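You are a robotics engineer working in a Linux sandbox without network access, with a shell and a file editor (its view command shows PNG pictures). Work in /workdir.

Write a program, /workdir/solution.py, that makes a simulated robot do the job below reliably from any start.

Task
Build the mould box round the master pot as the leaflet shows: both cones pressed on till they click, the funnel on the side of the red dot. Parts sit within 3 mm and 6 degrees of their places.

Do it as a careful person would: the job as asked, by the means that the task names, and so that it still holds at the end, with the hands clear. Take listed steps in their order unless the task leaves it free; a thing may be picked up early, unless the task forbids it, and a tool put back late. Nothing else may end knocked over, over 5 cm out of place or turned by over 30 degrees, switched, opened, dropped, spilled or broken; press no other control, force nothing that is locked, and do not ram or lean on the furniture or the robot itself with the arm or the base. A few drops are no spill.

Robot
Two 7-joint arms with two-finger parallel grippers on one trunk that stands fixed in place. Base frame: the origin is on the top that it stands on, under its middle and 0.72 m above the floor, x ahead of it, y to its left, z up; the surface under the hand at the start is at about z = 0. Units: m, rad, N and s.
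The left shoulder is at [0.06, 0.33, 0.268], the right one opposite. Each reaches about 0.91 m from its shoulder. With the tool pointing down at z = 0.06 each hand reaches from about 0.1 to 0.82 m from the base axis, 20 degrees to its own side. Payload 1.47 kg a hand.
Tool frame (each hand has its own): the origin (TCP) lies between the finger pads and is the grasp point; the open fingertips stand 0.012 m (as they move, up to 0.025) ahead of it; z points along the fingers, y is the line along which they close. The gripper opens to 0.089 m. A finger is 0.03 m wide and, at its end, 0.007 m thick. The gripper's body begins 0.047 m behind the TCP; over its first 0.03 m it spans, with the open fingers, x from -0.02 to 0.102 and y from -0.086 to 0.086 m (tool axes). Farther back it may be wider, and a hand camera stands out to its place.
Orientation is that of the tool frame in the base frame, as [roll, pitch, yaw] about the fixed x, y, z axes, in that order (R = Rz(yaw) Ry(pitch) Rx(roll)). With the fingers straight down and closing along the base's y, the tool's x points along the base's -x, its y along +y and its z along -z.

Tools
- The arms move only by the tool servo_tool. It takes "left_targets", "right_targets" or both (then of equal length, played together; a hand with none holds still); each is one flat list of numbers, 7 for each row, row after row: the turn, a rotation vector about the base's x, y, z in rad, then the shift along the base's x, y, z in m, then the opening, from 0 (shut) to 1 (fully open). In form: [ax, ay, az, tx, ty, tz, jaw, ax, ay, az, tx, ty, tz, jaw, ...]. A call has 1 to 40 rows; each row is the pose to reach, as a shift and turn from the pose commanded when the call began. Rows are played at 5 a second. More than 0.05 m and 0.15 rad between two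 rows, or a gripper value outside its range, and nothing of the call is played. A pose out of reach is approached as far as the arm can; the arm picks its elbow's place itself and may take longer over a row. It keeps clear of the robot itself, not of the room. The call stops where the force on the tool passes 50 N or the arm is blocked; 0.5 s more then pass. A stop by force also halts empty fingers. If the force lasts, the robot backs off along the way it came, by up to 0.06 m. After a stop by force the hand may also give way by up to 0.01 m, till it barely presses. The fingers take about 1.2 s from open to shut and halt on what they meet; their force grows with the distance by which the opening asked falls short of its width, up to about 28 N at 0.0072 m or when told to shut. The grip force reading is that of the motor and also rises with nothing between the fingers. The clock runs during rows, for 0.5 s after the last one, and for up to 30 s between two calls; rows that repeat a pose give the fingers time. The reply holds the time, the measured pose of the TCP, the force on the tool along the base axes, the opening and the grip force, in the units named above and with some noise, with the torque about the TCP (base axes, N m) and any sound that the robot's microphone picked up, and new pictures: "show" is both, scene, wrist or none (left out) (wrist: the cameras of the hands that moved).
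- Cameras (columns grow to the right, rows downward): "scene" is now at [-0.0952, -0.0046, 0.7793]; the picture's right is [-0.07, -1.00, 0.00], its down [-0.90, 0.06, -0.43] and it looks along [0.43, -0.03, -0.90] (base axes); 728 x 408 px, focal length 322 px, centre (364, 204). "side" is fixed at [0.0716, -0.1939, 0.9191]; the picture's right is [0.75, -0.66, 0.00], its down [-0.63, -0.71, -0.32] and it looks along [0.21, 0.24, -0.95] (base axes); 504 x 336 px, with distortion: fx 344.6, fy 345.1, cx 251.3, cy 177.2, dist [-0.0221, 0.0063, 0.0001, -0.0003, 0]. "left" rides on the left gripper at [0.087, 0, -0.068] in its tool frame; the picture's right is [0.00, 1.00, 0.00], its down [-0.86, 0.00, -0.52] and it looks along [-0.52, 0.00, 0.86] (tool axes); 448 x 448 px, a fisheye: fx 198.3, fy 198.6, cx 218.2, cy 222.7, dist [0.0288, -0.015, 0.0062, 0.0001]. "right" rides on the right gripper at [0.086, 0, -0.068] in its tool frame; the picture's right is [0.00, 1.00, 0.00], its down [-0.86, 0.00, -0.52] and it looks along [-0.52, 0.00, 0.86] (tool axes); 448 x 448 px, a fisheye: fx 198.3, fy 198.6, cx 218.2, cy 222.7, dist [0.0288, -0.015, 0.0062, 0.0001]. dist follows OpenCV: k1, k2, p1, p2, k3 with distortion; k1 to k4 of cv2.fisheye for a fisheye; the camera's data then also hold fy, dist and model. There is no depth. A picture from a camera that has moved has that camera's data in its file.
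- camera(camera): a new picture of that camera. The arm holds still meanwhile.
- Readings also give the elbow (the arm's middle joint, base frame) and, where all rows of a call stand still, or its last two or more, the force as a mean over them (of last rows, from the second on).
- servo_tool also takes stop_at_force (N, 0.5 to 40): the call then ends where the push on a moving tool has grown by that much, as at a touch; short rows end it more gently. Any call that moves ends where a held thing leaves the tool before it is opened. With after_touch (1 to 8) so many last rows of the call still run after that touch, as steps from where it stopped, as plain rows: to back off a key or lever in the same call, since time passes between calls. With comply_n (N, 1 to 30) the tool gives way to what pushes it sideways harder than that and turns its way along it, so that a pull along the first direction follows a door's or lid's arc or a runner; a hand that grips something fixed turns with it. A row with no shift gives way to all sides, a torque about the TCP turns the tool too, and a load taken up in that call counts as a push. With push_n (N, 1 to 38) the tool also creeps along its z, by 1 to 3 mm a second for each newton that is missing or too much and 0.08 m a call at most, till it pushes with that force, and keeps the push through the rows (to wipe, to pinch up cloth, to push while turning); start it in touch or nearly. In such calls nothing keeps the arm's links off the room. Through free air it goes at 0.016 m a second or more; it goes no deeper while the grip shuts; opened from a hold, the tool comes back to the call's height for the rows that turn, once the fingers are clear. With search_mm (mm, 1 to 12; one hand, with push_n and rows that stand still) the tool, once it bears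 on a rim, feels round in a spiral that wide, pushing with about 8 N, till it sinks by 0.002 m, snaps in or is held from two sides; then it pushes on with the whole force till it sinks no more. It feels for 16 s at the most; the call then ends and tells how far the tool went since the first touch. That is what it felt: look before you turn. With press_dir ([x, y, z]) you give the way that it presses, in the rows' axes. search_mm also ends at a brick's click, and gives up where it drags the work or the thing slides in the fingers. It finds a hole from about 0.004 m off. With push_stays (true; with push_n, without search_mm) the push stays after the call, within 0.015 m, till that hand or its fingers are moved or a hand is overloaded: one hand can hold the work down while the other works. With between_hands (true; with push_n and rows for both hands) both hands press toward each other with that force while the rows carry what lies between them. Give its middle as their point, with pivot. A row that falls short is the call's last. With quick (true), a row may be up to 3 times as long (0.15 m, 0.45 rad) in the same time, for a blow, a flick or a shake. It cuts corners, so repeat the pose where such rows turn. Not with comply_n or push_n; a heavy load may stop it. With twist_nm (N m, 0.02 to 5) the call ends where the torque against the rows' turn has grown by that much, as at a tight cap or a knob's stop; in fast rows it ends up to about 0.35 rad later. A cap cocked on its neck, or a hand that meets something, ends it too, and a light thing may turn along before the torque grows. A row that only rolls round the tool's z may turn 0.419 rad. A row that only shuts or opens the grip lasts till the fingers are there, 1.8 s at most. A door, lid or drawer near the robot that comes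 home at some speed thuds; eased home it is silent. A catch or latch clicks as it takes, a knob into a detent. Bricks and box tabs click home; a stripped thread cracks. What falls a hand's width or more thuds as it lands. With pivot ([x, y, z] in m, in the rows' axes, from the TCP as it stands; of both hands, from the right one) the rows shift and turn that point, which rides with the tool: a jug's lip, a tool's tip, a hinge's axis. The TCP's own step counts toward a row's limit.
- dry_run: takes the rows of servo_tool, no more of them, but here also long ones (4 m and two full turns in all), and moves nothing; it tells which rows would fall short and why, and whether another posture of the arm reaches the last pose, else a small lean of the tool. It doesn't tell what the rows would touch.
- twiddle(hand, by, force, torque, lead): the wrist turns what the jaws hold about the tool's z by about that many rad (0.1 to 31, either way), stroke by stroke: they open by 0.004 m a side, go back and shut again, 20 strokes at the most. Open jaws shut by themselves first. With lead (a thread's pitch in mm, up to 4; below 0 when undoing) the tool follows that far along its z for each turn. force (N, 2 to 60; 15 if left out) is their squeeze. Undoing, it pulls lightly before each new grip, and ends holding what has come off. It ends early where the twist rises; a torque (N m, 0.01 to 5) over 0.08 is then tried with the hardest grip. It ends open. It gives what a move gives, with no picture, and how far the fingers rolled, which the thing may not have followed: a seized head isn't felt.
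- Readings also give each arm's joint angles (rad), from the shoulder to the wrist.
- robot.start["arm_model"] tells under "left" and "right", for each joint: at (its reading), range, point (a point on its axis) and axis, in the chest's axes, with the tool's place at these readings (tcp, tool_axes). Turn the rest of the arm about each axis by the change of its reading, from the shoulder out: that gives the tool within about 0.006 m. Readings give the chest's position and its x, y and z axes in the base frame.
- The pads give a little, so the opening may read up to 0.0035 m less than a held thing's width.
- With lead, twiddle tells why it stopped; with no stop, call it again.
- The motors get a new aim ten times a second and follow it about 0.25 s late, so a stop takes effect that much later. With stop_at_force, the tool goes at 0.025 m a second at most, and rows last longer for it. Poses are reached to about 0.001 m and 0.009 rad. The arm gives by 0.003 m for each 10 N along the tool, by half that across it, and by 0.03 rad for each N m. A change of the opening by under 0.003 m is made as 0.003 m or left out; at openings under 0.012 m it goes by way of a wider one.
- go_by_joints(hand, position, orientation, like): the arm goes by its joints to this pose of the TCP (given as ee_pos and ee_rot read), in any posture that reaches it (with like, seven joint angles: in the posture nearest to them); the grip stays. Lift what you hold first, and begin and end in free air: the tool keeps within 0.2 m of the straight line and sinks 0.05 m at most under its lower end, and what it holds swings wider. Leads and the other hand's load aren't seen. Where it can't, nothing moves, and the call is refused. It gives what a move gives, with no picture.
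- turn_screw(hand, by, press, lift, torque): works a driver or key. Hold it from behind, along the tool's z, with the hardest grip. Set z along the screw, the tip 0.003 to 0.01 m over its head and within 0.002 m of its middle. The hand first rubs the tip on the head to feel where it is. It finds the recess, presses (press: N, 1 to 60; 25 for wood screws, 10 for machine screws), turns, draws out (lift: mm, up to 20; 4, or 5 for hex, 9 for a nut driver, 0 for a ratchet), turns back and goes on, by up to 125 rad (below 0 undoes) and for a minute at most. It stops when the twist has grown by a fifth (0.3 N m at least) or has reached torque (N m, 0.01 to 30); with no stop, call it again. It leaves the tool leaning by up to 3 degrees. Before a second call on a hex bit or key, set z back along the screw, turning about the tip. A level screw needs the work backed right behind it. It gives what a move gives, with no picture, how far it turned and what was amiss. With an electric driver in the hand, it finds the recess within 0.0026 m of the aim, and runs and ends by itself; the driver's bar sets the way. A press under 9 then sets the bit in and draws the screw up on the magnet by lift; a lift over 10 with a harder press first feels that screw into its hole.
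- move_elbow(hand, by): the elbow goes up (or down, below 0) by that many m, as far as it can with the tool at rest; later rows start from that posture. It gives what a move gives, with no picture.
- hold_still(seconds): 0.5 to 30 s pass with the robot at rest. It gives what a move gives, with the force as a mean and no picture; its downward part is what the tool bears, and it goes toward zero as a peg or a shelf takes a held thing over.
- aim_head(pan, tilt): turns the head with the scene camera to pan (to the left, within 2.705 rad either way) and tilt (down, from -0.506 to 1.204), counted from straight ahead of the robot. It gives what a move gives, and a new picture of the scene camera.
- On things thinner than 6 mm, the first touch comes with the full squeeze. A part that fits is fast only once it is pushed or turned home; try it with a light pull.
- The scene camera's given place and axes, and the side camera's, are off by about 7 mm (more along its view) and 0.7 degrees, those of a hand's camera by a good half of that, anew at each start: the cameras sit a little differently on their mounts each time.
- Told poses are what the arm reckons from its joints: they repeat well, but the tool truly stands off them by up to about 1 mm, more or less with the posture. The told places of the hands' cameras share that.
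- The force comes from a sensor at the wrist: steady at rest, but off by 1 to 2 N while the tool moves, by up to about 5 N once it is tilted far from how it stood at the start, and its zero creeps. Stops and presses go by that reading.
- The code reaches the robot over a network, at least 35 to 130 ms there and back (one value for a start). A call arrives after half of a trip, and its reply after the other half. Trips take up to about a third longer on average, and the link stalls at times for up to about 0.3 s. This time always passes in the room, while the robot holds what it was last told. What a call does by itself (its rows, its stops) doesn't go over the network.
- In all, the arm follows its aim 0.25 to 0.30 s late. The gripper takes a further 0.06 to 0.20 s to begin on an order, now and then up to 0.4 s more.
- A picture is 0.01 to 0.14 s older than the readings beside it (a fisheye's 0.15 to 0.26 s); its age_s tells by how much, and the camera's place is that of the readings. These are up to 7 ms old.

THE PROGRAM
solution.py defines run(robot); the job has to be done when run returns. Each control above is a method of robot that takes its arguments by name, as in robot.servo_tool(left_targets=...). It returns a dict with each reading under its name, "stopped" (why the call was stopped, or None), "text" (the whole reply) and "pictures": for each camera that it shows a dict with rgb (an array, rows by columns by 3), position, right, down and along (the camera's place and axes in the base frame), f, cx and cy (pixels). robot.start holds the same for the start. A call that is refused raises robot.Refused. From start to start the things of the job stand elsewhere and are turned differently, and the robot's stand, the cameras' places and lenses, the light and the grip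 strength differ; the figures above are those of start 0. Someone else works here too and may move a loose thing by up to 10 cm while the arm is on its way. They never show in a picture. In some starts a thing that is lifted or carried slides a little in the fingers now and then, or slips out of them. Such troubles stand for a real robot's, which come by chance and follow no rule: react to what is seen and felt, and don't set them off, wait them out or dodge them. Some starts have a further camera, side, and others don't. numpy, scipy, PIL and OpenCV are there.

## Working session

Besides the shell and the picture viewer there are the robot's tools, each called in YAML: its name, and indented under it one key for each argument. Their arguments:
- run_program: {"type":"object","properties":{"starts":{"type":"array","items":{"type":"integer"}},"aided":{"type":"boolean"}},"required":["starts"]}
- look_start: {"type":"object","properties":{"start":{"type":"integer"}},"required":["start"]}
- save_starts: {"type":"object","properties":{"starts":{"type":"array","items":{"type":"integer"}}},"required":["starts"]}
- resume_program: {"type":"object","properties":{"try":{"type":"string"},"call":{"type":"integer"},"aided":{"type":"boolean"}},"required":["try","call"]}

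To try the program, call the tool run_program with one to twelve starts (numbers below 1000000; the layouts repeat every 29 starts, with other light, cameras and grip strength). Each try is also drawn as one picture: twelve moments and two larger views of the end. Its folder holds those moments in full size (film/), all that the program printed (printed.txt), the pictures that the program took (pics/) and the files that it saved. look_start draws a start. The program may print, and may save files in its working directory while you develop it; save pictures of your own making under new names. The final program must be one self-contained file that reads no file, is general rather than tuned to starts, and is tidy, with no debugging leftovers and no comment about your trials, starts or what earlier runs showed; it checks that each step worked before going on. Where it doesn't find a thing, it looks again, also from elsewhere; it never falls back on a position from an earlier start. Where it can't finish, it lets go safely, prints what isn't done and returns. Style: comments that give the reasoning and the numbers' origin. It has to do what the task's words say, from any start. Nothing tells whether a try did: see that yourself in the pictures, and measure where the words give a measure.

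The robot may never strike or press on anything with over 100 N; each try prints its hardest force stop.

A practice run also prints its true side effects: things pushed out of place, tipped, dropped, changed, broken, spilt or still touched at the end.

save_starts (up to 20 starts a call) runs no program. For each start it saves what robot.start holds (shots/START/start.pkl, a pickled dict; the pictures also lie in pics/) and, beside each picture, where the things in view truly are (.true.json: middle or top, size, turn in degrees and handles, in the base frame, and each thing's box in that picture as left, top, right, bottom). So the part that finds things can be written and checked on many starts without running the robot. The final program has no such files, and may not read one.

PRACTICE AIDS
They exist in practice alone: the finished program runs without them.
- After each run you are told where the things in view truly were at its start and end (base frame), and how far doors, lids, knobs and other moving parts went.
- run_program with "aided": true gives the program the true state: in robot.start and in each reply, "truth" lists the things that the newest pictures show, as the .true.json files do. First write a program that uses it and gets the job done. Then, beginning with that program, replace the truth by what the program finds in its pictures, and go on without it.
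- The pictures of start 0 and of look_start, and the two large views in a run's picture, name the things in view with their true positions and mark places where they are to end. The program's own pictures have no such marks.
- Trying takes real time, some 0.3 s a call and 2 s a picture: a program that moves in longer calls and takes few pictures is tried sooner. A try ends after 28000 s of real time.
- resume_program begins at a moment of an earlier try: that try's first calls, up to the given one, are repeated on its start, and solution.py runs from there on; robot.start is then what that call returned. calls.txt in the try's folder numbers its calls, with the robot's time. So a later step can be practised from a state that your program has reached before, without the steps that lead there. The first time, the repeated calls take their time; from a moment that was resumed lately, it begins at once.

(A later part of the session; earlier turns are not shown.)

resume_program:
  try: "048_start133"
  call: 222
  aided: true

```text
start 133: the program ran to its end; ended at 430 s after 92 calls; force stops 0; side effects: mb long1 is still touched; picture: runs/051_start133/film.png
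truly, at the start (base frame, m): master pot middle [0.184, 0.224, 0.024], turned 101.0 degrees; long wall middle [0.257, 0.365, 0.046], turned -90.0 degrees; short wall middle [0.367, 0.365, 0.046], turned -90.0 degrees; long wall middle [0.312, 0.365, 0.046], turned -90.0 degrees; short wall middle [0.422, 0.365, 0.046], turned -90.0 degrees; pouring bridge middle [0.226, -0.203, 0.012], turned 111.0 degrees; weight pin middle [0.162, 0.014, 0.01], turned -37.0 degrees; small funnel middle [0.24, 0.029, 0.021], turned -44.0 degrees; register cone middle [0.228, 0.152, 0.007], turned -177.0 degrees; register cone middle [0.203, 0.113, 0.007], turned -49.0 degrees; mould box leaflet middle [0.566, 0.136, 0.128], turned -95.0 degrees
truly, at the end (base frame, m): master pot middle [0.337, 0.15, 0.04], turned 82.0 degrees; long wall middle [0.293, 0.149, 0.061], turned -90.0 degrees; short wall middle [0.367, 0.365, 0.046], turned -90.0 degrees; long wall middle [0.381, 0.15, 0.046], turned -90.0 degrees; short wall middle [0.422, 0.365, 0.046], turned -90.0 degrees; pouring bridge middle [0.226, -0.203, 0.012], turned 111.0 degrees; weight pin middle [0.162, 0.014, 0.01], turned -37.0 degrees; small funnel middle [0.24, 0.029, 0.021], turned -44.0 degrees; register cone middle [0.364, 0.114, 0.026], turned -83.0 degrees; register cone middle [0.31, 0.186, 0.026], turned -45.0 degrees; mould box leaflet middle [0.566, 0.136, 0.128], turned -95.0 degrees
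finished, real 354s
```

```bash
cd /workdir && d=$(ls -d runs/051*); grep -E "TRY|fit|plan" $d/log.txt | cut -c1-220
```

```text
[224 328s] plan left pick [257 396  86] h90 t-15 open 22 place [293 181  86] h90 t-15 refused 0
[227 333s]    fit found: x [ 0.1  0.7  0.  -3.8 -0.3  4.4] swell 0.0 merit 0.86 n 109
[239 348s]    fit held: x [ 0.8  0.3 -0.6  1.6 -0.3 -0.7 -0. ] swell -0.2 merit 0.78 n 96
[239 348s]    fit plate: x [-0.1  0.4  0.3 -1.6 -5.2  4.8] swell -0.1 merit 0.84 n 128
[242 350s]    fit held: x [ 1.   0.3 -0.9  1.6 -0.4 -1.7 -0. ] swell -0.1 merit 0.75 n 95
[242 350s]    fit plate: x [-0.2  0.5 -0.  -2.  -3.3  4.1] swell 0.1 merit 0.84 n 114
[246 356s] TRY 0 0 0 err [-0.5  0.2] [ 7. -6. -2.] end [-0.2  0.2  6. ] F [-0.1  0.4  0. ] T [ 0.16 -0.03 -0.01] r [ 60. 320.]
[251 362s] TRY 1 0 0 err [0.4 0.1] [-4. -1. -3.] end [-0.1  0.3 11.7] F [0.  0.3 0.5] T [-0.01 -0.01  0.02] r [ 20. -20.]
[256 367s] TRY 2 0 0 err [ 0.2 -0.1] [6. 9. 5.] end [ 0.2 -0.1 12.2] F [-0.1 -0.4  1. ] T [ 0.04 -0.01  0.02] r [10. 40.]
[261 372s] TRY -1 0 0 err [ 0.1 -0.7] [-1.  2. -4.] end [ 0.3 -0.4  9.8] F [-0.3 -0.4 -0.4] T [ 0.05 -0.05  0.02] r [100. 100.]
[266 378s] TRY -2 0 0 err [-0.7  0.3] [ 3.  2. -4.] end [-0.3 -0.4 10.9] F [ 0.6 -0.8  1.5] T [-0.04  0.05 -0.01] r [-33. -27.]
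[271 383s] TRY 0 0.7 0 err [ 0.3 -0.6] [ 3. -8.  4.] end [ 0.4 -0.6 12.8] F [ 0.5 -0.1  1. ] T [ 0.    0.05 -0.02] r [-50.   0.]
[276 389s] TRY 0 -0.7 0 err [-0.6  0. ] [-4. -1.  0.] end [ 0.1  0.5 10.5] F [-0.1 -0.1  1.3] T [0.07 0.   0.  ] r [-0. 54.]
[281 394s] TRY 0 1.4 0 err [-0.3  0.2] [-4. -1.  1.] end [ 0.   0.2 12.8] F [-0.2 -0.4  0.9] T [ 0.06 -0.03  0.01] r [33. 67.]
[286 400s] TRY 0 -1.4 0 err [0.7 0.7] [-3. -1.  1.] end [ 0.6  0.3 10.6] F [0.4 0.3 1.1] T [ 0.02 -0.13 -0.01] r [118.  18.]
[291 406s] TRY 0 0 8 err [-0.2  0.2] [-1. -1.  1.] end [-0.  0.  2.] F [ 0.6 -0.1  0.3] T [ 0.01  0.02 -0.07] r [-40.  20.]
[296 412s] TRY 0 0 -8 err [ 0.7 -0.7] [ 1.  6. -4.] end [ 0.4  0.  11.6] F [-0.6  0.7  0.8] T [-0.11 -0.01  0.06] r [  13. -138.]
[301 417s] TRY 0 0 16 err [-0.4 -0.2] [1. 7. 2.] end [ 0.1 -0.3 12.5] F [-0.1  0.   0.6] T [ 0.   -0.02  0.01] r [33.  0.]
[306 422s] TRY 0 0 -16 err [-0.1 -0.2] [ 2. -3. -7.] end [ 0.4 -0.4 12.7] F [-0.7  0.4  1.1] T [ 0.02 -0.06  0.02] r [55. 18.]
[311 428s] TRY 0 0 0 err [ 0.  -0.9] [-6.  6. -1.] end [ 0.6  0.4 10.6] F [-0.2  0.7  0.8] T [-0.02  0.01 -0.01] r [-12. -25.]
[314 430s]    fit held: x [ 0.9  0.2 -0.9  4.4 -0.4 -1.6 -0. ] swell -0.1 merit 0.75 n 95
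[314 430s]    fit plate: x [-0.4  0.5 -0.  -0.9 -2.6  4. ] swell 0.1 merit 0.84 n 111
```

```bash
cd /workdir && cp -r src src_v7 && ./build.sh exp/full.py && wc -l src/*.py solution.py && cat build.sh && cat src/e_job.py
```

```text
   374 src/a_geometry.py
   527 src/b_vision.py
   242 src/c_arm.py
   155 src/c_bench.py
   606 src/d_hands.py
   433 src/e_job.py
   167 src/z_debug.py
  2505 solution.py
  5009 total
#!/bin/bash
# dev build keeps lines tagged #DBG; "final" strips them
cd /workdir
if [ "$1" = final ]; then cat src/[a-e]_*.py | grep -v '#DBG' > solution.py
else cat src/[a-e]_*.py src/z_debug.py $1 > solution.py; fi
python -c "import ast;ast.parse(open('/workdir/solution.py').read())"


# --------------------------------------------------------------------------- the job

GROOVE_FLOOR = 4 * MM
BRIDGE_SEAT = 72 * MM       # groove floor + the short walls' notches (76) - the bridge's feet (8)

# A step of the leaflet: the part, its poses in the plate's frame (any one will do), and the
# height above them at which it would first touch if it missed its seat.
Step = namedtuple("Step", "name shape seats entry")


def either_way(pose):
    return [pose, pose @ spot(yaw=np.pi)]


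STEPS = [Step("the first cone", CONE, all_round(PEGS[0]), 8 * MM),
         Step("the second cone", CONE, all_round(PEGS[1]), 8 * MM),
         Step("the pot", POT, all_round(spot(z=PLATE_TOP)), 11 * MM),
         Step("the first long wall", LONG_WALL, either_way(spot(0, 44 * MM, GROOVE_FLOOR)), 12 * MM),
         Step("the second long wall", LONG_WALL, either_way(spot(0, -44 * MM, GROOVE_FLOOR)), 12 * MM),
         Step("the first short wall", SHORT_WALL, either_way(spot(53 * MM, 0, GROOVE_FLOOR, np.pi / 2)), 84 * MM),
         Step("the second short wall", SHORT_WALL, either_way(spot(-53 * MM, 0, GROOVE_FLOOR, np.pi / 2)), 84 * MM),
         Step("the bridge", BRIDGE, [spot(z=BRIDGE_SEAT)], 16 * MM),
         Step("the weight pin", PIN, all_round(spot(z=PLATE_TOP + POT.high[2])), 32 * MM),
         Step("the funnel", FUNNEL, all_round(spot(36 * MM, 0, BRIDGE_SEAT + 12 * MM)), 12 * MM)]
PLATE_DOUBT = [0.001] * 3 + [0.003, 0.003, 0.006]       # how far off the arm may place it
MOVES_A_STEP = 12       # looking again, moving aside and trying anew all count

# Where a part that has caught on an edge is tried next, in mm along and across the pads.  Along
# them a part can slide or turn, and the camera sees that least well.
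PECKS = np.array([(0, 0), (1.5, 0), (-1.5, 0), (0, 1.2), (0, -1.2), (3, 0), (-3, 0), (0, 2.4), (0, -2.4)]) * MM
SEATED = 4 * MM         # a part that has come this near to its depth is in; a cone clicks from here


class Misfit(Trouble):
    """The load is not held as it should be, or does not enter its seat."""


def is_at(shape, pose, seat):
    """Within the task's 3 mm and 5 of its 6 degrees; a part that has missed its seat is much farther off.

    Alone in its groove a wall can lean by 3 degrees, till the walls across it hold it upright.
    So for a wall it is enough that both ends of its foot are in place.
    """
    marks = [shape.middle, *([shape.box[0] * (1, 0, 0)] if shape in WALLS else [])]
    offset = min(norm(carry(pose, points) - carry(seat, points)).max() for points in marks)
    turn = norm(pose[:3, 2] - seat[:3, 2]) if shape.spun else apart(pose, seat)[1]
    return offset < 3 * MM and turn < 5 * DEG


def fit_seated(views, shape, seat, others, may_lean):
    """The fit of a part that should be in its seat; a wall that may lean does so about its foot."""
    def leaning(lean):
        return Fit(views, lambda x: [(shape, seat @ frame(x[:3], x[3:] + (lean, 0, 0)))],
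                   [0.001, 0.001, 0.001, 0.04, 0.01, 0.01], [4, 3, 2], others)

    if may_lean and shape in WALLS:
        return max(map(leaning, np.array([0, 2.5, -2.5]) * DEG), key=lambda found: found.merit)
    return fit_free(views, shape, seat, 0.0005, 0.005, [4, 3, 2], others)


class Builder(Hands):
    """The steps of the leaflet."""

    def overviews(self):
        """Pictures of the whole table: from the head as it is, from the head aimed anew, from the hands."""
        yield View(self.link.picture("scene"))
        for pan in (0.0, 0.4):
            yield View(self.link.call("aim_head", pan=pan, tilt=1.1)["pictures"]["scene"])
        for arm in self.arms:
            self.go_to_best([arm], [tool_pose((0.26, 0.1 * arm.side, 0.34), 0)], 0, FULL_OPENING)
            yield arm.look()

    def prepare(self):
        """Map the table and calibrate the hands' cameras."""
        bench = self.bench
        for arm in self.arms:
            # Nothing is known yet, so the hand first comes up and in toward its shoulder.
            drawn_in = arm.shoulder + 0.35 * level(arm.polar(arm.pose)[1]) + UP * 0.09
            risen = raised(arm.pose, drawn_in[2] - arm.pose[2, 3])
            arm.follow(line(arm.pose, risen) + line(risen, shifted(risen, drawn_in - risen[:3, 3])))
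            arm.go_plainly(arm.park)
        for overview in self.overviews():
            plate = find_plate(overview)
            rack = None if plate is None else find_rack(overview, plate)
            if rack is not None:
                bench.plate, bench.rack, bench.leaflet = plate, rack, find_leaflet(overview, plate)
                if bench.leaflet is not None:
                    break
        if bench.rack is None:
            raise Trouble("the plate and the rack of walls were not found")
        trace("scene", show(bench.plate), show(bench.rack), show(bench.leaflet))  #DBG
        bench.loose = [Loose(shape, bench.rack @ slot, SURE) for shape, slot in RACK_SLOTS]
        views, plates = zip(*(self.calibrate(arm) for arm in self.arms))
        views, plate = sum(views, []), between(*plates, 0.5)
        # The overview is off by up to 2 cm; the plate, now measured, tells by how much.
        shift = frame(plate[:3, 3] - bench.plate[:3, 3])
        overview.pose, bench.plate, bench.rack = shift @ overview.pose, plate, shift @ bench.rack
        if bench.leaflet is not None:
            bench.leaflet = shift @ bench.leaflet
        self.measure_rack(views)
        for view in (overview, *views):
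            bench.survey(view)
        trace_view(self, view)  #DBG

    def calibrate(self, arm):
        """Find the camera's true mount from three sides of the plate; returns the views and the plate.

        The mount is told to about 5 mm and half a degree, the plate is known to 2 cm so far.
        """
        for height in (0.19, 0.22):
            views = self.look_round([arm], self.bench.plate[:3, 3], height)
            guess = next((plate for plate in map(find_plate, views) if plate is not None), self.bench.plate)
            fit = Fit(views, lambda x: [(PLATE, guess @ spot(x[0], x[1], 0, x[2]))],
                      [0.02, 0.02, 0.1, 0.005, 0.005, 0.008, 0.008, 0.008, 0.008], [14, 10, 6, 4, 3, 2, 2],
                      [(BOSS, guess)], lambda x: HAND_CAMERA @ frame(x[3:6], x[6:]))
            trace(f"calibrated {arm.name} {len(views)}", show(fit.pose), np.round(fit.x * 1000, 1), f"{fit.merit:.2f}")  #DBG
            if len(views) > 1 and fit.merit > GOOD_FIT:
                arm.mount = fit.lens(fit.x)
                return views, fit.pose
        raise Trouble(f"the {arm.name} hand's camera does not make out the plate")

    def measure_rack(self, views):
        """Place the rack by its four walls, in the pictures that were taken of the plate."""
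        bench = self.bench

        def rack(x):
            return bench.rack @ spot(x[0], x[1], 0, x[2])

        fit = Fit(views, lambda x: [(shape, rack(x) @ slot) for shape, slot in RACK_SLOTS],
                  [0.01, 0.01, 0.05], [10, 7, 4, 3, 2], [(RACK, bench.rack)])
        bench.rack = rack(fit.x)
        bench.loose = [Loose(shape, bench.rack @ slot, SURE) for shape, slot in RACK_SLOTS]
        trace("rack", show(bench.rack), f"{fit.merit:.2f}")  #DBG

    def measure_load(self, arm, view):
        """The fit of the held part.

        One picture hardly tells a slide up or down from a shift sideways, so a slide is only
        believed where it is too large for an error of the grasp, yet within the pads' length.
        """
        shape, tool = arm.load.shape, arm.pose
        guess, axes = tool @ arm.load.held, tool[:3, :3]
        middle = carry(guess, shape.middle)

        def layout(x):
            return [(shape, shifted(turned(guess, axes @ x[3:6], middle), axes @ x[:3] - UP * x[6]))]

        # A wall is seen edge on, which hardly shows a turn between the pads: none is assumed.
        depth, pitch = (0.0002, 0.01) if shape.spun else (0.0015, 0.002 if shape in WALLS else 0.03)
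        fit = Fit([view], layout, [0.0005, 0.001, depth / 4, 0.004, pitch, 0.01, 0.008], [14, 9, 6, 4, 3])
        if 3 * MM < abs(fit.x[6]) < 25 * MM and fit.merit > POOR_FIT:
            trace_fit("SLID", fit)  #DBG
            arm.load = arm.load._replace(held=inverse(tool) @ fit.pose)
            return fit
        return Fit([view], layout, [0.003, 0.001, depth, 0.004, pitch, 0.01, 1e-6], [8, 6, 4, 3])

    def sight(self, arm, goal):
        """One picture of the load and the box: the tool pose that puts the load at a goal."""
        bench, view = self.bench, arm.look()
        load = self.measure_load(arm, view)
        trace_fit("held", load)  #DBG
        if load.merit < (POOR_FIT if arm.load.shape.spun else FAIR_FIT):
            raise Misfit("it has shifted in the fingers")
        # Walls that may still lean are no use for finding the box; they only count as cover.
        parts, braced = bench.on_plate(), bench.braced
        box = [(PLATE, np.eye(4)), *(part for part in parts if braced and not part[0].spun)]
        others = [(shape, bench.plate @ seat) for shape, seat in parts if shape.spun or not braced]
        plate = Fit([view], lambda x: [(part, bench.plate @ frame(x[:3], x[3:]) @ seat) for part, seat in box],
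                    PLATE_DOUBT, [4, 3, 2], [*others, (arm.load.shape, load.pose)])
        trace_fit("plate", plate)  #DBG
        return plate.pose @ inverse(bench.plate) @ goal @ inverse(load.pose) @ arm.pose

    def lower(self, arm, aim, entry):
        """Feel the way down to a tool pose, from just above the first touch."""
        # The arm stops 0.3 s late, which at the usual pace is 4.5 mm, or 15 N more.  That would turn
        # a slender part between the pads, so those creep past the rim of their hole.
        if arm.load.shape in (PIN, FUNNEL) and arm.feel(raised(aim, entry - 4 * MM), 5, 0.5 * MM):
            return
        for force in (3, 10):       # a wall's groove is tight and may need the firmer push
            if arm.pose[2, 3] > aim[2, 3] + SEATED:
                arm.feel(raised(aim, -6 * MM), force)
                trace(f"DEPTH {NAMES[arm.load.shape]} {force} N {np.round((arm.pose - aim)[:3, 3] * 1000, 1)}")  #DBG

    def insert(self, arm, goals, entry, pecks=PECKS):
        """Let the load down into a seat, trying round about where it catches; returns the seat."""
        goal = self.bring(arm, goals, entry + 16 * MM)
        above = raised(self.sight(arm, goal), entry + 4 * MM)
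        if arm.feel(above, 3, 5 * MM) and arm.feel(above, 5):       # once may be the sensor's error
            trace("EARLY", np.round((arm.pose - above)[:3, 3] * 1000, 1))  #DBG
            raise Misfit("it hangs lower than it seems to")
        for along, across in pecks:
            tool = self.sight(arm, goal)
            aim = shifted(tool, along * np.cross(tool[:3, 1], UP) + across * tool[:3, 1])
            arm.settle(raised(aim, entry + 3 * MM))
            self.lower(arm, aim, entry)
            height = arm.pose[2, 3] - aim[2, 3]
            if height <= SEATED:
                return goal
            trace(f"CAUGHT {NAMES[arm.load.shape]} {np.round((arm.pose - tool)[:3, 3] * 1000, 1)}")  #DBG
            arm.move(raised(arm.pose, max(entry - height, 0) + 4 * MM), 0.01)
            if height > entry + 5 * MM:
                raise Misfit("it hangs lower than it seems to")
        raise Misfit("it would not go in")

    def regrip(self, arm, planned):
        """Stand a wall on the table and loosen the fingers: it settles level, at a known height."""
        arm.feel(backed(arm.pose, 0.03), 15, 5 * MM)
        shape, _, width = arm.load
        goal = self.bring(arm, self.free_spot(shape, np.eye(4)), 0.03)
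        arm.feel(raised(goal @ inverse(planned), -2 * MM), 8)
        trace("regrip", np.round((arm.pose - goal @ inverse(planned))[:3, 3] * 1000, 1))  #DBG
        thing, arm.load = Loose(shape, arm.pose @ planned), None
        self.bench.loose.append(thing)
        arm.grip(width + 4 * MM)
        thing.pose[2, 3] = 0
        tool = thing.pose @ inverse(planned)
        self.close_on(arm, thing, Grasp(0, tool, width, width + SPARE), raised(tool, MM))
        arm.move(backed(arm.pose, 0.03), 0.015)

    def build_in(self, arm, goals, entry):
        """Insert the load.  A wall that won't go in soon has most likely turned in the fingers."""
        planned = arm.load.held
        for _ in range(2 * (arm.load.shape in WALLS)):
            try:
                return self.insert(arm, goals, entry, PECKS[:5])
            except Misfit:
                trace("TROUBLE misfit", __import__("sys").exc_info()[1])  #DBG
                self.regrip(arm, planned)
        return self.insert(arm, goals, entry)

    def press_home(self, arm):
        """Push harder till the click.  A push fit takes 30 N at most; the arm gives 0.3 mm a newton."""
        for force in (15, 20, 28):
            if not self.link.clicked:
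                arm.play(line(arm.pose, raised(arm.pose, -force * 0.5 * MM), 2 * MM), stop_at_force=force)
                trace("press", force, self.link.clicked, arm.reading("force"))  #DBG
        if not self.link.clicked:
            raise Trouble("it did not click")

    def leave_in(self, arm, seat):
        """Let go of the load in its seat, and see that it has stayed there; returns it."""
        thing = self.let_go(arm, seat)
        views = [arm.look()]
        if thing.shape in WALLS:        # seen edge on, a wall with one end up on the rim looks seated
            with contextlib.suppress(Trouble):
                aside = [shifted(arm.pose, side * 0.06 * seat[:3, 1] + UP * more)
                         for more in (0, 0.03) for side in (1, -1)]
                views.append(self.go_to_best([arm], aside, 0, arm.opening)[0].look())
        fit = fit_seated(views, thing.shape, seat, self.bench.things(without=thing), may_lean=True)
        trace_fit("seated", fit)  #DBG
        trace("   foot", np.round((carry(inverse(seat) @ fit.pose, thing.shape.box[0] * (1, 0, 0)) - thing.shape.box[0] * (1, 0, 0)).ravel() * 1000, 1), len(views))  #DBG
        if fit.merit < FAIR_FIT or not is_at(thing.shape, fit.pose, seat):
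            raise Trouble("it is not seen in its place")
        thing.grade = SURE
        return thing

    def fetch(self, thing, goals):
        """The arm that holds a thing ready for a goal, or None if it had to be put elsewhere first."""
        shape = thing.shape
        if shape is CONE and lies(thing.pose):
            # The gripper can't get level so near the plate.  Set down on the boss and leaning
            # by about 20 degrees, the cone rights itself.
            top = self.bench.plate @ spot(z=BOSS_TOP)
            goals = [top @ resting(CONE, lean, heading) for heading in HEADINGS for lean in (16, 20, 24)]
            arm = self.take(thing, goals)
            if arm:
                return self.put_down(arm, goals)
        else:
            arm = self.take(thing, goals)
            if arm:
                return arm
        usual = shape is CONE or shape not in WALLS and off_rest(shape, thing.pose) < 25
        giver = None if usual else self.take(thing, [], anyhow=True)
        if giver:
            taker = self.hand_over(giver, goals)
            # Which end of the bridge has the funnel's hole only shows well from above.
            return self.put_down(taker, self.free_spot(shape, np.eye(4))) if shape is BRIDGE else taker
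        if not self.move_aside(thing):
            thing.grade, self.failed = GLIMPSED, []     # for want of others, the same grasps get a new try
            self.clear_round(thing)
        return None

    def clear_round(self, thing):
        """Move away the nearest of the kit's parts that may keep the fingers from a thing."""
        def gap(other):
            return norm(other.centre - thing.centre) - other.shape.radius - thing.shape.radius

        others = [other for other in self.bench.loose
                  if other is not thing and other.shape not in (HOLDER, *WALLS) and gap(other) < 0.06]
        if not others or not self.move_aside(self.examine(min(others, key=gap), [])):
            raise Trouble("no way to take it was found")

    def advance(self, number):
        """Do the next thing that a step needs, as things are now."""
        bench, step = self.bench, STEPS[number]
        goals = [bench.plate @ seat for seat in step.seats]

        def is_home():
            return (any(is_at(step.shape, thing.pose, goal) for goal in goals)
                    and (step.shape is not CONE or self.link.clicked))

        self.handled = None
        thing = self.examine(self.locate(step.shape), goals[:2])
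        buried = any(later > number and shape is not step.shape for later, (shape, _) in bench.built.items())
        if buried and not is_home():
            raise Trouble("it is out of place under later parts")
        arm = None if is_home() else self.fetch(thing, goals)
        if arm:
            seat = self.build_in(arm, goals, step.entry)
            if step.shape is CONE:
                self.press_home(arm)
            thing = self.leave_in(arm, seat)
        if thing in bench.loose and thing.grade == SURE and is_home():
            bench.loose.remove(thing)
            bench.built[number] = step.shape, step.seats[0]
            bench.tumbled.discard(step.shape)
            self.link.clicked = False

    def recover(self):
        """Empty the hands, lift them clear, and look at what has happened.

        A part that has slipped is first looked for right below the hand.
        """
        bench = self.bench
        if self.handled:
            bench.tumbled.add(self.handled)
        for arm in sorted(self.arms, key=lambda arm: bool(arm.load)):
            load, arm.load = arm.load, None
            if load and arm.opening > 3 * MM:
                arm.load = load._replace(width=arm.opening)
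                self.set_aside(arm)
            elif load:
                below = arm.pose[:3, 3] * (1, 1, 0)
                bench.loose.append(Loose(load.shape, shifted(resting(load.shape, RESTS[load.shape][0], 0), below)))
                arm.feel(backed(arm.pose, max(0.02, 0.16 - arm.pose[2, 3])), 8, 5 * MM)
                self.look(arm)
            elif not arm.is_near(arm.park):
                arm.feel(backed(arm.pose, np.clip(0.14 - arm.pose[2, 3], 0, HOVER)), 8, 5 * MM)
                self.look(arm)

    def set_aside(self, arm):
        """Put the load away: a wall into the rack, anything else on the table."""
        shape, held, _ = arm.load
        arm.feel(backed(arm.pose, 0.04), 15, 5 * MM)
        slots = [pose for slot in self.bench.free_slots(shape) for pose in either_way(slot)]
        if slots:
            with contextlib.suppress(Trouble):
                self.leave_in(arm, self.insert(arm, slots, 12 * MM))
        if arm.load:        # with the tilt of the tool that comes nearest to a way in which it rests
            poses = [tool_pose((0, 0, 0), 0, tilt * DEG) @ held for tilt in sorted(range(-30, 61, 5), key=abs)]
            self.put_down(arm, self.free_spot(shape, min(poses, key=lambda pose: round(off_rest(shape, pose)))))

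    @property
    def missing(self):
        return [number for number in range(len(STEPS)) if number not in self.bench.built]

    def complete(self, number):
        """Work at a step till its part is seen in its seat, or an earlier one is found out of its own."""
        step, problem = STEPS[number], "its part did not stay in its seat"
        trace("=====", step.name)  #DBG
        self.failed, self.mirages = [], []
        for _ in range(MOVES_A_STEP):
            try:
                if any(arm.load for arm in self.arms):
                    self.recover()
                self.advance(number)
            except MISHAPS as trouble:
                problem = trouble
                trace("TROUBLE", trouble if isinstance(trouble, Trouble) else __import__("traceback").format_exc())  #DBG
                with contextlib.suppress(*MISHAPS):
                    self.recover()
                    if isinstance(trouble, Misfit):     # the fault may lie with what it should go into
                        self.review()
            if self.missing[:1] != [number]:
                checkpoint(self, f"built{number + 1}")  #DBG
                return
        raise Trouble(f"{step.name}: {problem}")

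    def review(self):
        """See the box from three sides; any part that has left its seat counts as loose again."""
        bench = self.bench
        views = self.look_round(self.arms, bench.plate[:3, 3], 0.23)
        things = [(PLATE, np.eye(4)), *bench.built.values()]
        plate = Fit(views, lambda x: [(part, bench.plate @ frame(x[:3], x[3:]) @ seat) for part, seat in things],
                    PLATE_DOUBT, [4, 3, 2]).pose
        for number, (shape, seat) in list(bench.built.items()):
            if views and shape not in (CONE, POT):      # these get boxed in, and are hardly seen
                others = [(other, plate @ place) for other, place in things if place is not seat]
                fit = fit_seated(views, shape, plate @ seat, others, may_lean=not bench.braced)
                trace_fit("final", fit)  #DBG
                if fit.merit < POOR_FIT or not is_at(shape, fit.pose, plate @ seat):
                    trace("TROUBLE review:", STEPS[number].name)  #DBG
                    del bench.built[number]
                    bench.loose.append(Loose(shape, fit.pose))
                    bench.tumbled.add(shape)

    def catch_up(self):
        """Do the first step that is missing, till none is; it may take going back a few times."""
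        for _ in range(len(STEPS) + 6):
            if self.missing:
                self.complete(self.missing[0])

    def withdraw(self):
        """Leave the hands empty and out of the way, whatever has happened."""
        for arm in sorted(self.arms, key=lambda arm: bool(arm.load)):
            with contextlib.suppress(*MISHAPS):
                if arm.load:
                    self.recover()
            with contextlib.suppress(*MISHAPS):
                if arm.load:        # at worst it is set down on whatever lies below
                    arm.feel(raised(arm.pose, -arm.pose[2, 3]), 2, 5 * MM)
                    self.let_go(arm, arm.pose @ arm.load.held)
            with contextlib.suppress(*MISHAPS):
                self.park(arm)


def run(robot):
    """Build the box, look it over, mend what is amiss, and leave the hands clear."""
    builder = Builder(robot)
    try:
        builder.prepare()
        checkpoint(builder, "prepared")  #DBG
        builder.catch_up()
        builder.review()
        builder.catch_up()
    except MISHAPS as trouble:
        print(f"Stopped at {trouble}.")
    finally:
        builder.withdraw()
    missing = [STEPS[number].name for number in builder.missing]
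    print(f"Not in place: {', '.join(missing)}." if missing else "The mould box is built.")
```

```bash
cd /workdir && cat src/c_arm.py src/c_bench.py
```

```text
# --------------------------------------------------------------------------- the arms

class Trouble(Exception):
    """Something did not go as planned; the message says what."""


# A picture with nothing usable in it can leave the sums without data: that is trouble too.
MISHAPS = (Trouble, ArithmeticError, IndexError, ValueError, cv2.error)


class Link:
    """The robot and its latest readings."""

    def __init__(self, robot):
        self.robot, self.readings = robot, dict(robot.start)
        self.clicked = False        # a cone was heard to snap on, and not to pop off since

    def call(self, control, **arguments):
        try:
            reply = getattr(self.robot, control)(**arguments)
        except self.robot.Refused as refusal:
            raise Trouble(f"{control} was refused ({refusal})") from refusal
        if control != "dry_run":
            self.readings.update(reply)
        heard = str(reply.get("heard"))
        self.clicked = "snap" in heard or self.clicked and "pop" not in heard
        trace_call(self, control, arguments, reply)  #DBG
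        return reply

    def picture(self, camera):
        return self.call("camera", camera=camera)["pictures"][camera]


ROW_SHIFT, ROW_TURN, MOST_ROWS = 0.04, 0.125, 40     # a row may make 0.05 m and 0.15 rad at most
HAND_CAMERA = frame((0.0865, 0, -0.068), (0, -31.1 * DEG, 0)) @ spot(yaw=np.pi / 2)     # as described
# From the arm model: shoulder to elbow to wrist, the angle of the forearm's axis to that line,
# and the way on from the wrist, first across the tool's z and then along it, to the TCP.
UPPER_ARM, FOREARM, FOREARM_CRANK, WRIST_LINK, WRIST_BEHIND = 0.298, 0.351, 12.7 * DEG, 0.076, 0.247
# The forearm from the wrist back, with y along the wrist's hinge: first its fork, then its tube.
FOREARM_BOXES = np.array([((-45, -90, -130), (45, 90, 45)), ((-50, -50, -350), (50, 50, -130))]) * MM
GRIPPER_CORNERS = np.array([(0, 40, -15), (0, -40, -15), (55, 0, -75)]) * MM     # fingers and camera

# A held part: its pose in the tool frame, and the fingers' opening when they took it.
Load = namedtuple("Load", "shape held width")


def line(start, end, shift=ROW_SHIFT, turn=ROW_TURN):
    """Poses from just after `start` to `end`, a row apart."""
    count = max(1, int(np.ceil((apart(start, end) / (shift, turn)).max())))
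    return [between(start, end, (k + 1) / count) for k in range(count)]


class Arm:
    """One arm, moved by absolute poses, with its fingers and its camera."""

    def __init__(self, link, name):
        self.link, self.name = link, name
        self.side = 1 if name == "left" else -1
        self.shoulder = np.array([0.06, 0.33 * self.side, 0.268])
        # Parked, the arm points outward: above everything on the table, out of the scene
        # camera's way, and with its elbow and its shoulder's housing turned from the work.
        self.park = tool_pose((-0.03, 0.84 * self.side, 0.34), 1.75 * self.side)
        self.ready = tool_pose((0.36, 0.33 * self.side, 0.33), 0)       # straight ahead of the shoulder
        self.mount = HAND_CAMERA
        self.jaw = 1.0
        self.aim = None         # the pose last commanded, unless a stop has replaced it
        self.load = None

    def reading(self, key):
        return np.array(self.link.readings[f"{self.name}_{key}"], float)

    @property
    def pose(self):
        return frame(self.reading("ee_pos"), Rotation.from_euler("xyz", self.reading("ee_rot")).as_rotvec())

    @property
    def opening(self):
        return float(self.reading("opening"))

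    @property
    def wrist_joints(self):
        """Twist, bend and roll, counted as `posture` counts them; the right arm mirrors the left."""
        return self.reading("joint angles")[4:] * (-self.side, 1, self.side)

    @property
    def is_pressing(self):
        return self.aim is not None and apart(self.aim, self.pose)[0] > 2 * MM

    def rows(self, base, path):
        """The servo's flat list; turns beyond half a turn carry on without a jump."""
        rows, last = [], np.zeros(3)
        for pose in path:
            turn = turn_between(base, pose)
            last = min(turn, turn - 2 * np.pi * unit(turn), key=lambda choice: norm(choice - last))
            rows += [*last, *(pose[:3, 3] - base[:3, 3]), self.jaw]
        return {f"{self.name}_targets": [float(number) for number in rows]}

    def play(self, path, **options):
        """Follow poses that are a row apart; returns why it stopped, if it did.

        No call turns as far as half a turn, where a rotation vector would jump.
        """
        base = self.pose
        if self.is_pressing:
            # Rows count from the commanded pose, which lies deeper while the tool presses.
            base, path = self.aim, line(self.aim, path[0]) + path[1:]
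        while path:
            count = sum(1 for _ in itertools.takewhile(lambda pose: apart(base, pose)[1] < 2.8, path[:MOST_ROWS]))
            reply = self.link.call("servo_tool", **self.rows(base, path[:count]), **options)
            base, path = path[count - 1], path[count:]
            stopped = reply["stopped"] or ("out of reach" if "out of reach" in reply["text"] else None)
            self.aim = None if stopped else base
            # The thinnest part is 6 mm thick: half of that tells that it is gone or has swung round.
            if self.load and (abs(self.opening - self.load.width) > 3 * MM or "left the tool" in str(stopped)):
                raise Trouble("it slipped")
            if stopped:
                return stopped
        return None

    def follow(self, path):
        """Move through free air, where any stop is a mishap."""
        stopped = self.play(path)
        if apart(self.pose, path[-1])[0] > (0.003 if stopped else 0.01):
            raise Trouble(f"the {self.name} arm did not get there ({stopped})")

    def move(self, target, shift=ROW_SHIFT):
        self.follow(line(self.pose, target, shift))

    def settle(self, target):
        """Friction leaves the arm up to a millimetre off, as its readings show: make that up."""
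        for _ in range(3):
            if (apart(self.pose, target) < (0.3 * MM, 0.003)).all():
                break
            self.move(target)

    def feel(self, target, force, shift=3 * MM):
        """Move slowly till the target or a touch; tells whether it touched."""
        return bool(self.play(line(self.pose, target, shift), stop_at_force=force))

    def grip(self, opening):
        """Open or shut.  Pressure is taken off first, or the freed tool would spring ahead."""
        if self.is_pressing:
            self.play([self.pose] * 2)
        self.jaw = float(np.clip(opening / FULL_OPENING, 0, 1))
        self.play([self.pose] * 2)

    def look(self):
        """A picture from this hand; it waits a moment, as pictures are up to 0.26 s old."""
        self.play([self.pose])
        trace_look(self)  #DBG
        return View(self.link.picture(self.name), self.pose, self.mount, self.opening)

    def reaches(self, *legs):
        """Ask the robot whether it could follow some paths in turn from where it stands."""
        stride = sum(map(len, legs)) // (MOST_ROWS - len(legs)) + 1
        path = [pose for leg in legs for pose in leg[::-stride][::-1]]
        try:
            return "every row is in reach" in self.link.call("dry_run", **self.rows(self.pose, path))["text"]
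        except Trouble:
            return False

    def is_wound_up(self):
        """Whether the servo has let the elbow sink aside or flipped the wrist."""
        upper_twist, (twist, bend, _) = self.reading("joint angles")[2], self.wrist_joints
        return abs(upper_twist) > 1.1 or abs(twist - self.posture(self.pose)[1]) > 1.2 or bend < 0.1

    def is_near(self, pose):
        return apart(self.pose, pose)[0] < 0.02

    def go_plainly(self, pose):
        """Go by the joints to a pose with the fingers down, into the posture with the elbow straight up.

        The servo would share such a wide swing between two joints, and so twist the elbow aside.
        """
        self.aim = None
        self.link.call("go_by_joints", hand=self.name, position=pose[:3, 3].tolist(),
                       orientation=Rotation.from_matrix(pose[:3, :3]).as_euler("xyz").tolist(),
                       like=[-self.side * float(self.polar(pose)[1]), -0.2, 0, 1.9, 0, 1.4, 0])
        if not self.is_near(pose):
            raise Trouble(f"the {self.name} arm was stopped on its way")

    def polar(self, tool):
        """A tool pose as radius and bearing from the shoulder, height, roll, and two leans.

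        The roll is the heading less the bearing.  It is about what the last joint has to
        give, so a move that changes it evenly never winds that joint past its stop.
        """
        offset, heading = tool[:3, 3] - self.shoulder, azimuth(upright(tool)[:3, 0])
        return np.array([norm(offset[:2]), azimuth(offset), tool[2, 3], wrap(heading - azimuth(offset)),
                         *carry(spot(yaw=-heading), lean_turn(tool))[:2]])

    def swing(self, start, end):
        """Poses a row apart on an arc round the shoulder, flattened toward the room's wall."""
        first, last = self.polar(start), self.polar(end)
        if apart(start, self.pose)[1] < 1e-6:       # near half a turn, only the joint tells which way round
            joint = self.wrist_joints[2]
            first[3] = joint + wrap(first[3] - joint)
        poses = []
        for radius, bearing, height, roll, *lean in np.linspace(first, last, 60):
            position = self.shoulder * (1, 1, 0) + radius * level(bearing) + UP * height
            position[0] = min(position[0], max(start[0, 3], end[0, 3], 0.42))
            poses.append(spot(*position, bearing + roll) @ frame(turn=(*lean, 0)) @ FINGERS_DOWN)
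        rows = np.cumsum([0] + [(apart(*pair) / (ROW_SHIFT, ROW_TURN)).max() for pair in zip(poses, poses[1:])])
        marks = np.interp(np.linspace(0, rows[-1], int(rows[-1]) + 2)[1:], rows, np.arange(60))
        return [between(poses[int(mark)], poses[min(int(mark) + 1, 59)], mark % 1) for mark in marks]

    def posture(self, tool, sunk=False):
        """The arm with its elbow up: the wrist's place from the shoulder, and the last three joints.

        Left to the servo, the elbow is `sunk` to where the tool leans, which spares the wrist its twist.
        """
        fingers = tool[:3, 2]
        up = -fingers if sunk else UP
        wrist = last_joint = carry(tool, -UP * WRIST_BEHIND) - self.shoulder
        for _ in range(3):
            reach, out = norm(wrist), unit(wrist)
            cosine = (reach ** 2 + FOREARM ** 2 - UPPER_ARM ** 2) / (2 * reach * FOREARM)
            dip = np.arccos(np.clip(cosine, -1, 1)) + FOREARM_CRANK
            forearm = out * np.cos(dip) - unit(up - (up @ out) * out) * np.sin(dip)
            wrist = last_joint - WRIST_LINK * unit(forearm - (forearm @ fingers) * fingers)
        hinge, elbow = unit(np.cross(forearm, fingers)), unit(np.cross(up, out))
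        twist = np.arctan2(np.cross(elbow, hinge) @ forearm, elbow @ hinge)
        return wrist, twist, np.arccos(np.clip(forearm @ fingers, -1, 1)), azimuth(forearm @ tool[:3, :3])

    def strain(self, tool):
        """How awkward a pose is: 0 is easy, from 3 on it is hardly reached.

        The wrist can be 0.63 m from the shoulder at most, its joints end at about 3 rad, and it
        flips when straight.  The robot keeps a wrist 0.2 m from the axes of both pedestals, a
        gripper 0.11 m, and both of them 0.1 m from the trunk's.
        """
        wrist, twist, bend, roll = self.posture(tool)
        own, other = self.shoulder[:2], self.shoulder[:2] * (1, -1)
        hand, joint = carry(tool, GRIPPER_CORNERS)[:, :2], carry(tool, -UP * WRIST_BEHIND)[:2]
        excess = [(norm(wrist) - 0.59) / 0.015, (abs(twist) - 1.6) / 0.3, (abs(roll) - 2.2) / 0.4,
                  (0.45 - bend) / 0.15, (bend - 2.1) / 0.15,
                  (0.25 - norm(joint - own)) / 0.016, (0.26 - norm(own + wrist[:2] - other)) / 0.02,
                  (0.135 - min(norm(hand - own).min(), norm(hand - other).min())) / 0.008,
                  (0.115 - norm(hand).min()) / 0.01, (0.15 - norm(joint)) / 0.015]
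        return np.maximum(excess, 0).sum()


# --------------------------------------------------------------------------- the map

# How well a loose thing is known: as a patch of colour, by a fit, or by a fit from above.
# From the side, a lying cone can have the outline of a standing one.
GLIMPSED, FITTED, SURE = range(3)


class Loose:
    """A loose thing as last seen."""

    def __init__(self, shape, pose, grade=GLIMPSED):
        self.shape, self.pose, self.grade = shape, pose, grade

    @property
    def centre(self):
        return carry(self.pose, colour_centre(self.shape))


KIT = {LONG_WALL: 2, SHORT_WALL: 2, POT: 1, BRIDGE: 1, FUNNEL: 1, CONE: 2, PIN: 1, HOLDER: 1}
# Things that show a part's colour too, if only as a fringe.
ALIKE = {PIN: (RACK, LONG_WALL), HOLDER: (RACK, LONG_WALL, PIN), BRIDGE: (POT, *WALLS),
         LONG_WALL: (PIN,), SHORT_WALL: (POT,)}
# The fingers and their ribs are steered by close measurement and may pass nearer than the rest.
LEEWAY = np.array([5, 5, 3, 3] + [0] * 9) * MM
LEAST_ROOM = 5.5 * MM   # the map's error of 2 to 3 mm, and about half the pitch of an obstacle's points
SILL = 0.37             # the room's wall is 0.42 m behind the plate's middle; its sill juts out


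class Bench:
    """What is known of the table: the fixed things, the parts built in, the loose things."""

    def __init__(self):
        self.plate = self.rack = self.leaflet = None
        self.built = {}         # by step: (shape, its pose in the plate's frame)
        self.loose = []
        self.tumbled = set()    # the shapes of which one may lie in any way at all

    def on_plate(self):
        """What stands on the plate, in its frame."""
        return [(BOSS, np.eye(4)), *((PEG, peg) for peg in PEGS), *self.built.values()]

    @property
    def braced(self):
        """The long walls can lean in their grooves till a short one is slotted across them."""
        return any(shape is SHORT_WALL for shape, _ in self.built.values())

    def things(self, without=None):
        """Everything as (shape, pose)."""
        things = [(COLUMN, spot(x, y)) for x, y in ((0, 0), (0.06, 0.33), (0.06, -0.33))]
        if self.plate is not None:
            things += [(PLATE, self.plate), *((shape, self.plate @ seat) for shape, seat in self.on_plate())]
        if self.rack is not None:
            things.append((RACK, self.rack))
        if self.leaflet is not None:
            things.append((LEAFLET, self.leaflet @ LEAFLET_SHEET))
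        return things + [(thing.shape, thing.pose) for thing in self.loose if thing is not without]

    def of(self, shape):
        return [thing for thing in self.loose if thing.shape is shape]

    def free_slots(self, shape):
        """The poses in the rack's empty slots for a wall."""
        slots = [self.rack @ slot for wall, slot in RACK_SLOTS if wall is shape]
        return [slot for slot in slots
                if all(apart(thing.pose, slot)[0] > 0.02 or thing.grade < SURE for thing in self.of(shape))]

    def gaps(self, pose, boxes, things):
        """How far each of some boxes is from the table, the room's wall and the things."""
        gaps, back = np.minimum(lowest_points(pose, boxes), AMPLE), inverse(pose)
        if self.plate is not None:
            gaps = np.minimum(gaps, self.plate[0, 3] + SILL + lowest_points(pose, boxes, level(np.pi)))
        for shape, place in things:
            if box_distances(boxes, carry(back @ place, shape.middle)).min() < shape.radius + AMPLE:
                gaps = np.minimum(gaps, clearances(inverse(place) @ pose, boxes, shape.skin))
        return gaps

    def crowding(self, tool, opening, things):
        """A cost that grows as the gripper nears things: 0 with room to spare, inf without room."""
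        room = self.gaps(tool, gripper_boxes(opening), things) + LEEWAY
        return np.inf if room.min() < LEAST_ROOM else np.maximum(1 - room / 0.014, 0).sum() * 2

    def floor_under(self, point):
        """The height of the level surface at a point: table, plate, boss or rack."""
        levels = [shape.high[2] for shape, pose in ((PLATE, self.plate), (BOSS, self.plate), (RACK, self.rack))
                  if pose is not None and (np.abs(carry(inverse(pose), point)[:2]) < shape.high[:2]).all()]
        return max(levels, default=0.0)

    def blobs(self, view, shape):
        """The patches of a part's colour that nothing well known accounts for."""
        known = [thing for thing in self.things() if thing[0] in (LEAFLET, *ALIKE.get(shape, ()))]
        known += [(other, self.plate @ seat) for other, seat in (RED_DOT, *self.built.values())
                  if other.tint == shape.tint]
        known += [(shape, thing.pose) for thing in self.of(shape) if thing.grade == SURE]
        height = carry(resting(shape, RESTS[shape][0], 0), colour_centre(shape))[2]
        blobs = view.blobs(shape.tint, height, *np.array(AREAS[shape]) * 1e-4, known)
        # Beyond these bounds lie the floor, the neighbouring kit and the side table.
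        return [blob for blob in blobs
                if abs(blob[:, 1].mean() - self.plate[1, 3]) < 0.47 and -0.03 < blob[:, 0].mean() < 0.75]

    def survey(self, view):
        """Bring the loose things up to date with a picture."""
        for shape, count in KIT.items():
            if shape in WALLS and shape not in self.tumbled:
                continue
            self.loose = [thing for thing in self.loose if not (thing.shape is shape and self.misses(view, thing))]
            vague = [thing for thing in self.loose if thing.grade == GLIMPSED]      # these may be 3 cm off
            for blob in sorted(self.blobs(view, shape), key=len):
                new = self.sighting(view, shape, blob)
                same = [old for old in self.of(shape) if old.grade < SURE and norm(new.centre - old.centre)
                        < max(shape.radius * 0.6, 0.03 if old in vague and new.grade > GLIMPSED else 0.014)]
                if all(new.grade >= old.grade for old in same):
                    self.loose = [thing for thing in self.loose if thing not in same] + [new]
            # With all parts of a kind accounted for, older fits and mere glimpses are mistakes.
            count -= sum(other is shape for other, _ in self.built.values())
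            ranked = sorted(self.of(shape)[::-1], key=lambda thing: -thing.grade)
            if sum(thing.grade > GLIMPSED for thing in ranked) >= count:
                self.loose = [thing for thing in self.loose if thing not in ranked[count:]]

    def sighting(self, view, shape, blob):
        """Fit a patch that is near and well inside the picture; just note any other."""
        pixels = view.pixels(blob)
        floor = self.floor_under(view.on_level(pixels.mean(0), 0.025))
        pose = resting(shape, RESTS[shape][0], main_axis(blob), floor)
        centre = carry(pose, colour_centre(shape))
        glimpse = Loose(shape, shifted(pose, view.on_level(pixels.mean(0), centre[2]) - centre))
        ring = glimpse.centre + 0.7 * shape.radius * np.array([level(k * np.pi / 4) for k in range(8)])
        if (shape in WALLS or view.bend is None or not view.shows(ring).all()
                or norm(glimpse.centre - view.eye) > 0.15 + 4 * shape.radius):
            return glimpse
        fit = identify(view, shape, blob, floor, self.round_about(shape))
        if fit.merit < POOR_FIT:
            return glimpse
        steep = unit(view.eye - glimpse.centre)[2] > np.cos(22 * DEG)
        if steep: trace_fit("sure", fit)  #DBG
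        sure = steep and fit.merit > GOOD_FIT and shape not in self.tumbled
        return Loose(shape, fit.pose, SURE if sure else FITTED)

    def round_about(self, shape, without=None):
        """Everything but the loose things that might be the very part that is being looked for."""
        doubtful = [thing.pose for thing in self.loose
                    if thing.grade == GLIMPSED or thing.shape is shape and thing.grade < SURE]
        return [thing for thing in self.things(without) if not any(thing[1] is pose for pose in doubtful)]

    def misses(self, view, thing):
        """Whether a close picture gives a clear sight of a thing's place, and hardly of its colour."""
        if view.bend is None or norm(thing.centre - view.eye) > 0.3:
            return False
        skin = thing.shape.skin[coloured(thing.shape, thing.shape.skin)]
        points = carry(thing.pose, 0.7 * skin[::len(skin) // 40 + 1] + 0.3 * colour_centre(thing.shape))
        clear = view.shows(points)
        for shape, pose in self.things(without=thing):
            clear &= ~shape.blocks(carry(inverse(pose), view.eye), carry(inverse(pose), points))
        return clear.mean() > 0.5 and view.sample(view.mask(thing.shape.tint), points[None, clear]).mean() < 0.15
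```

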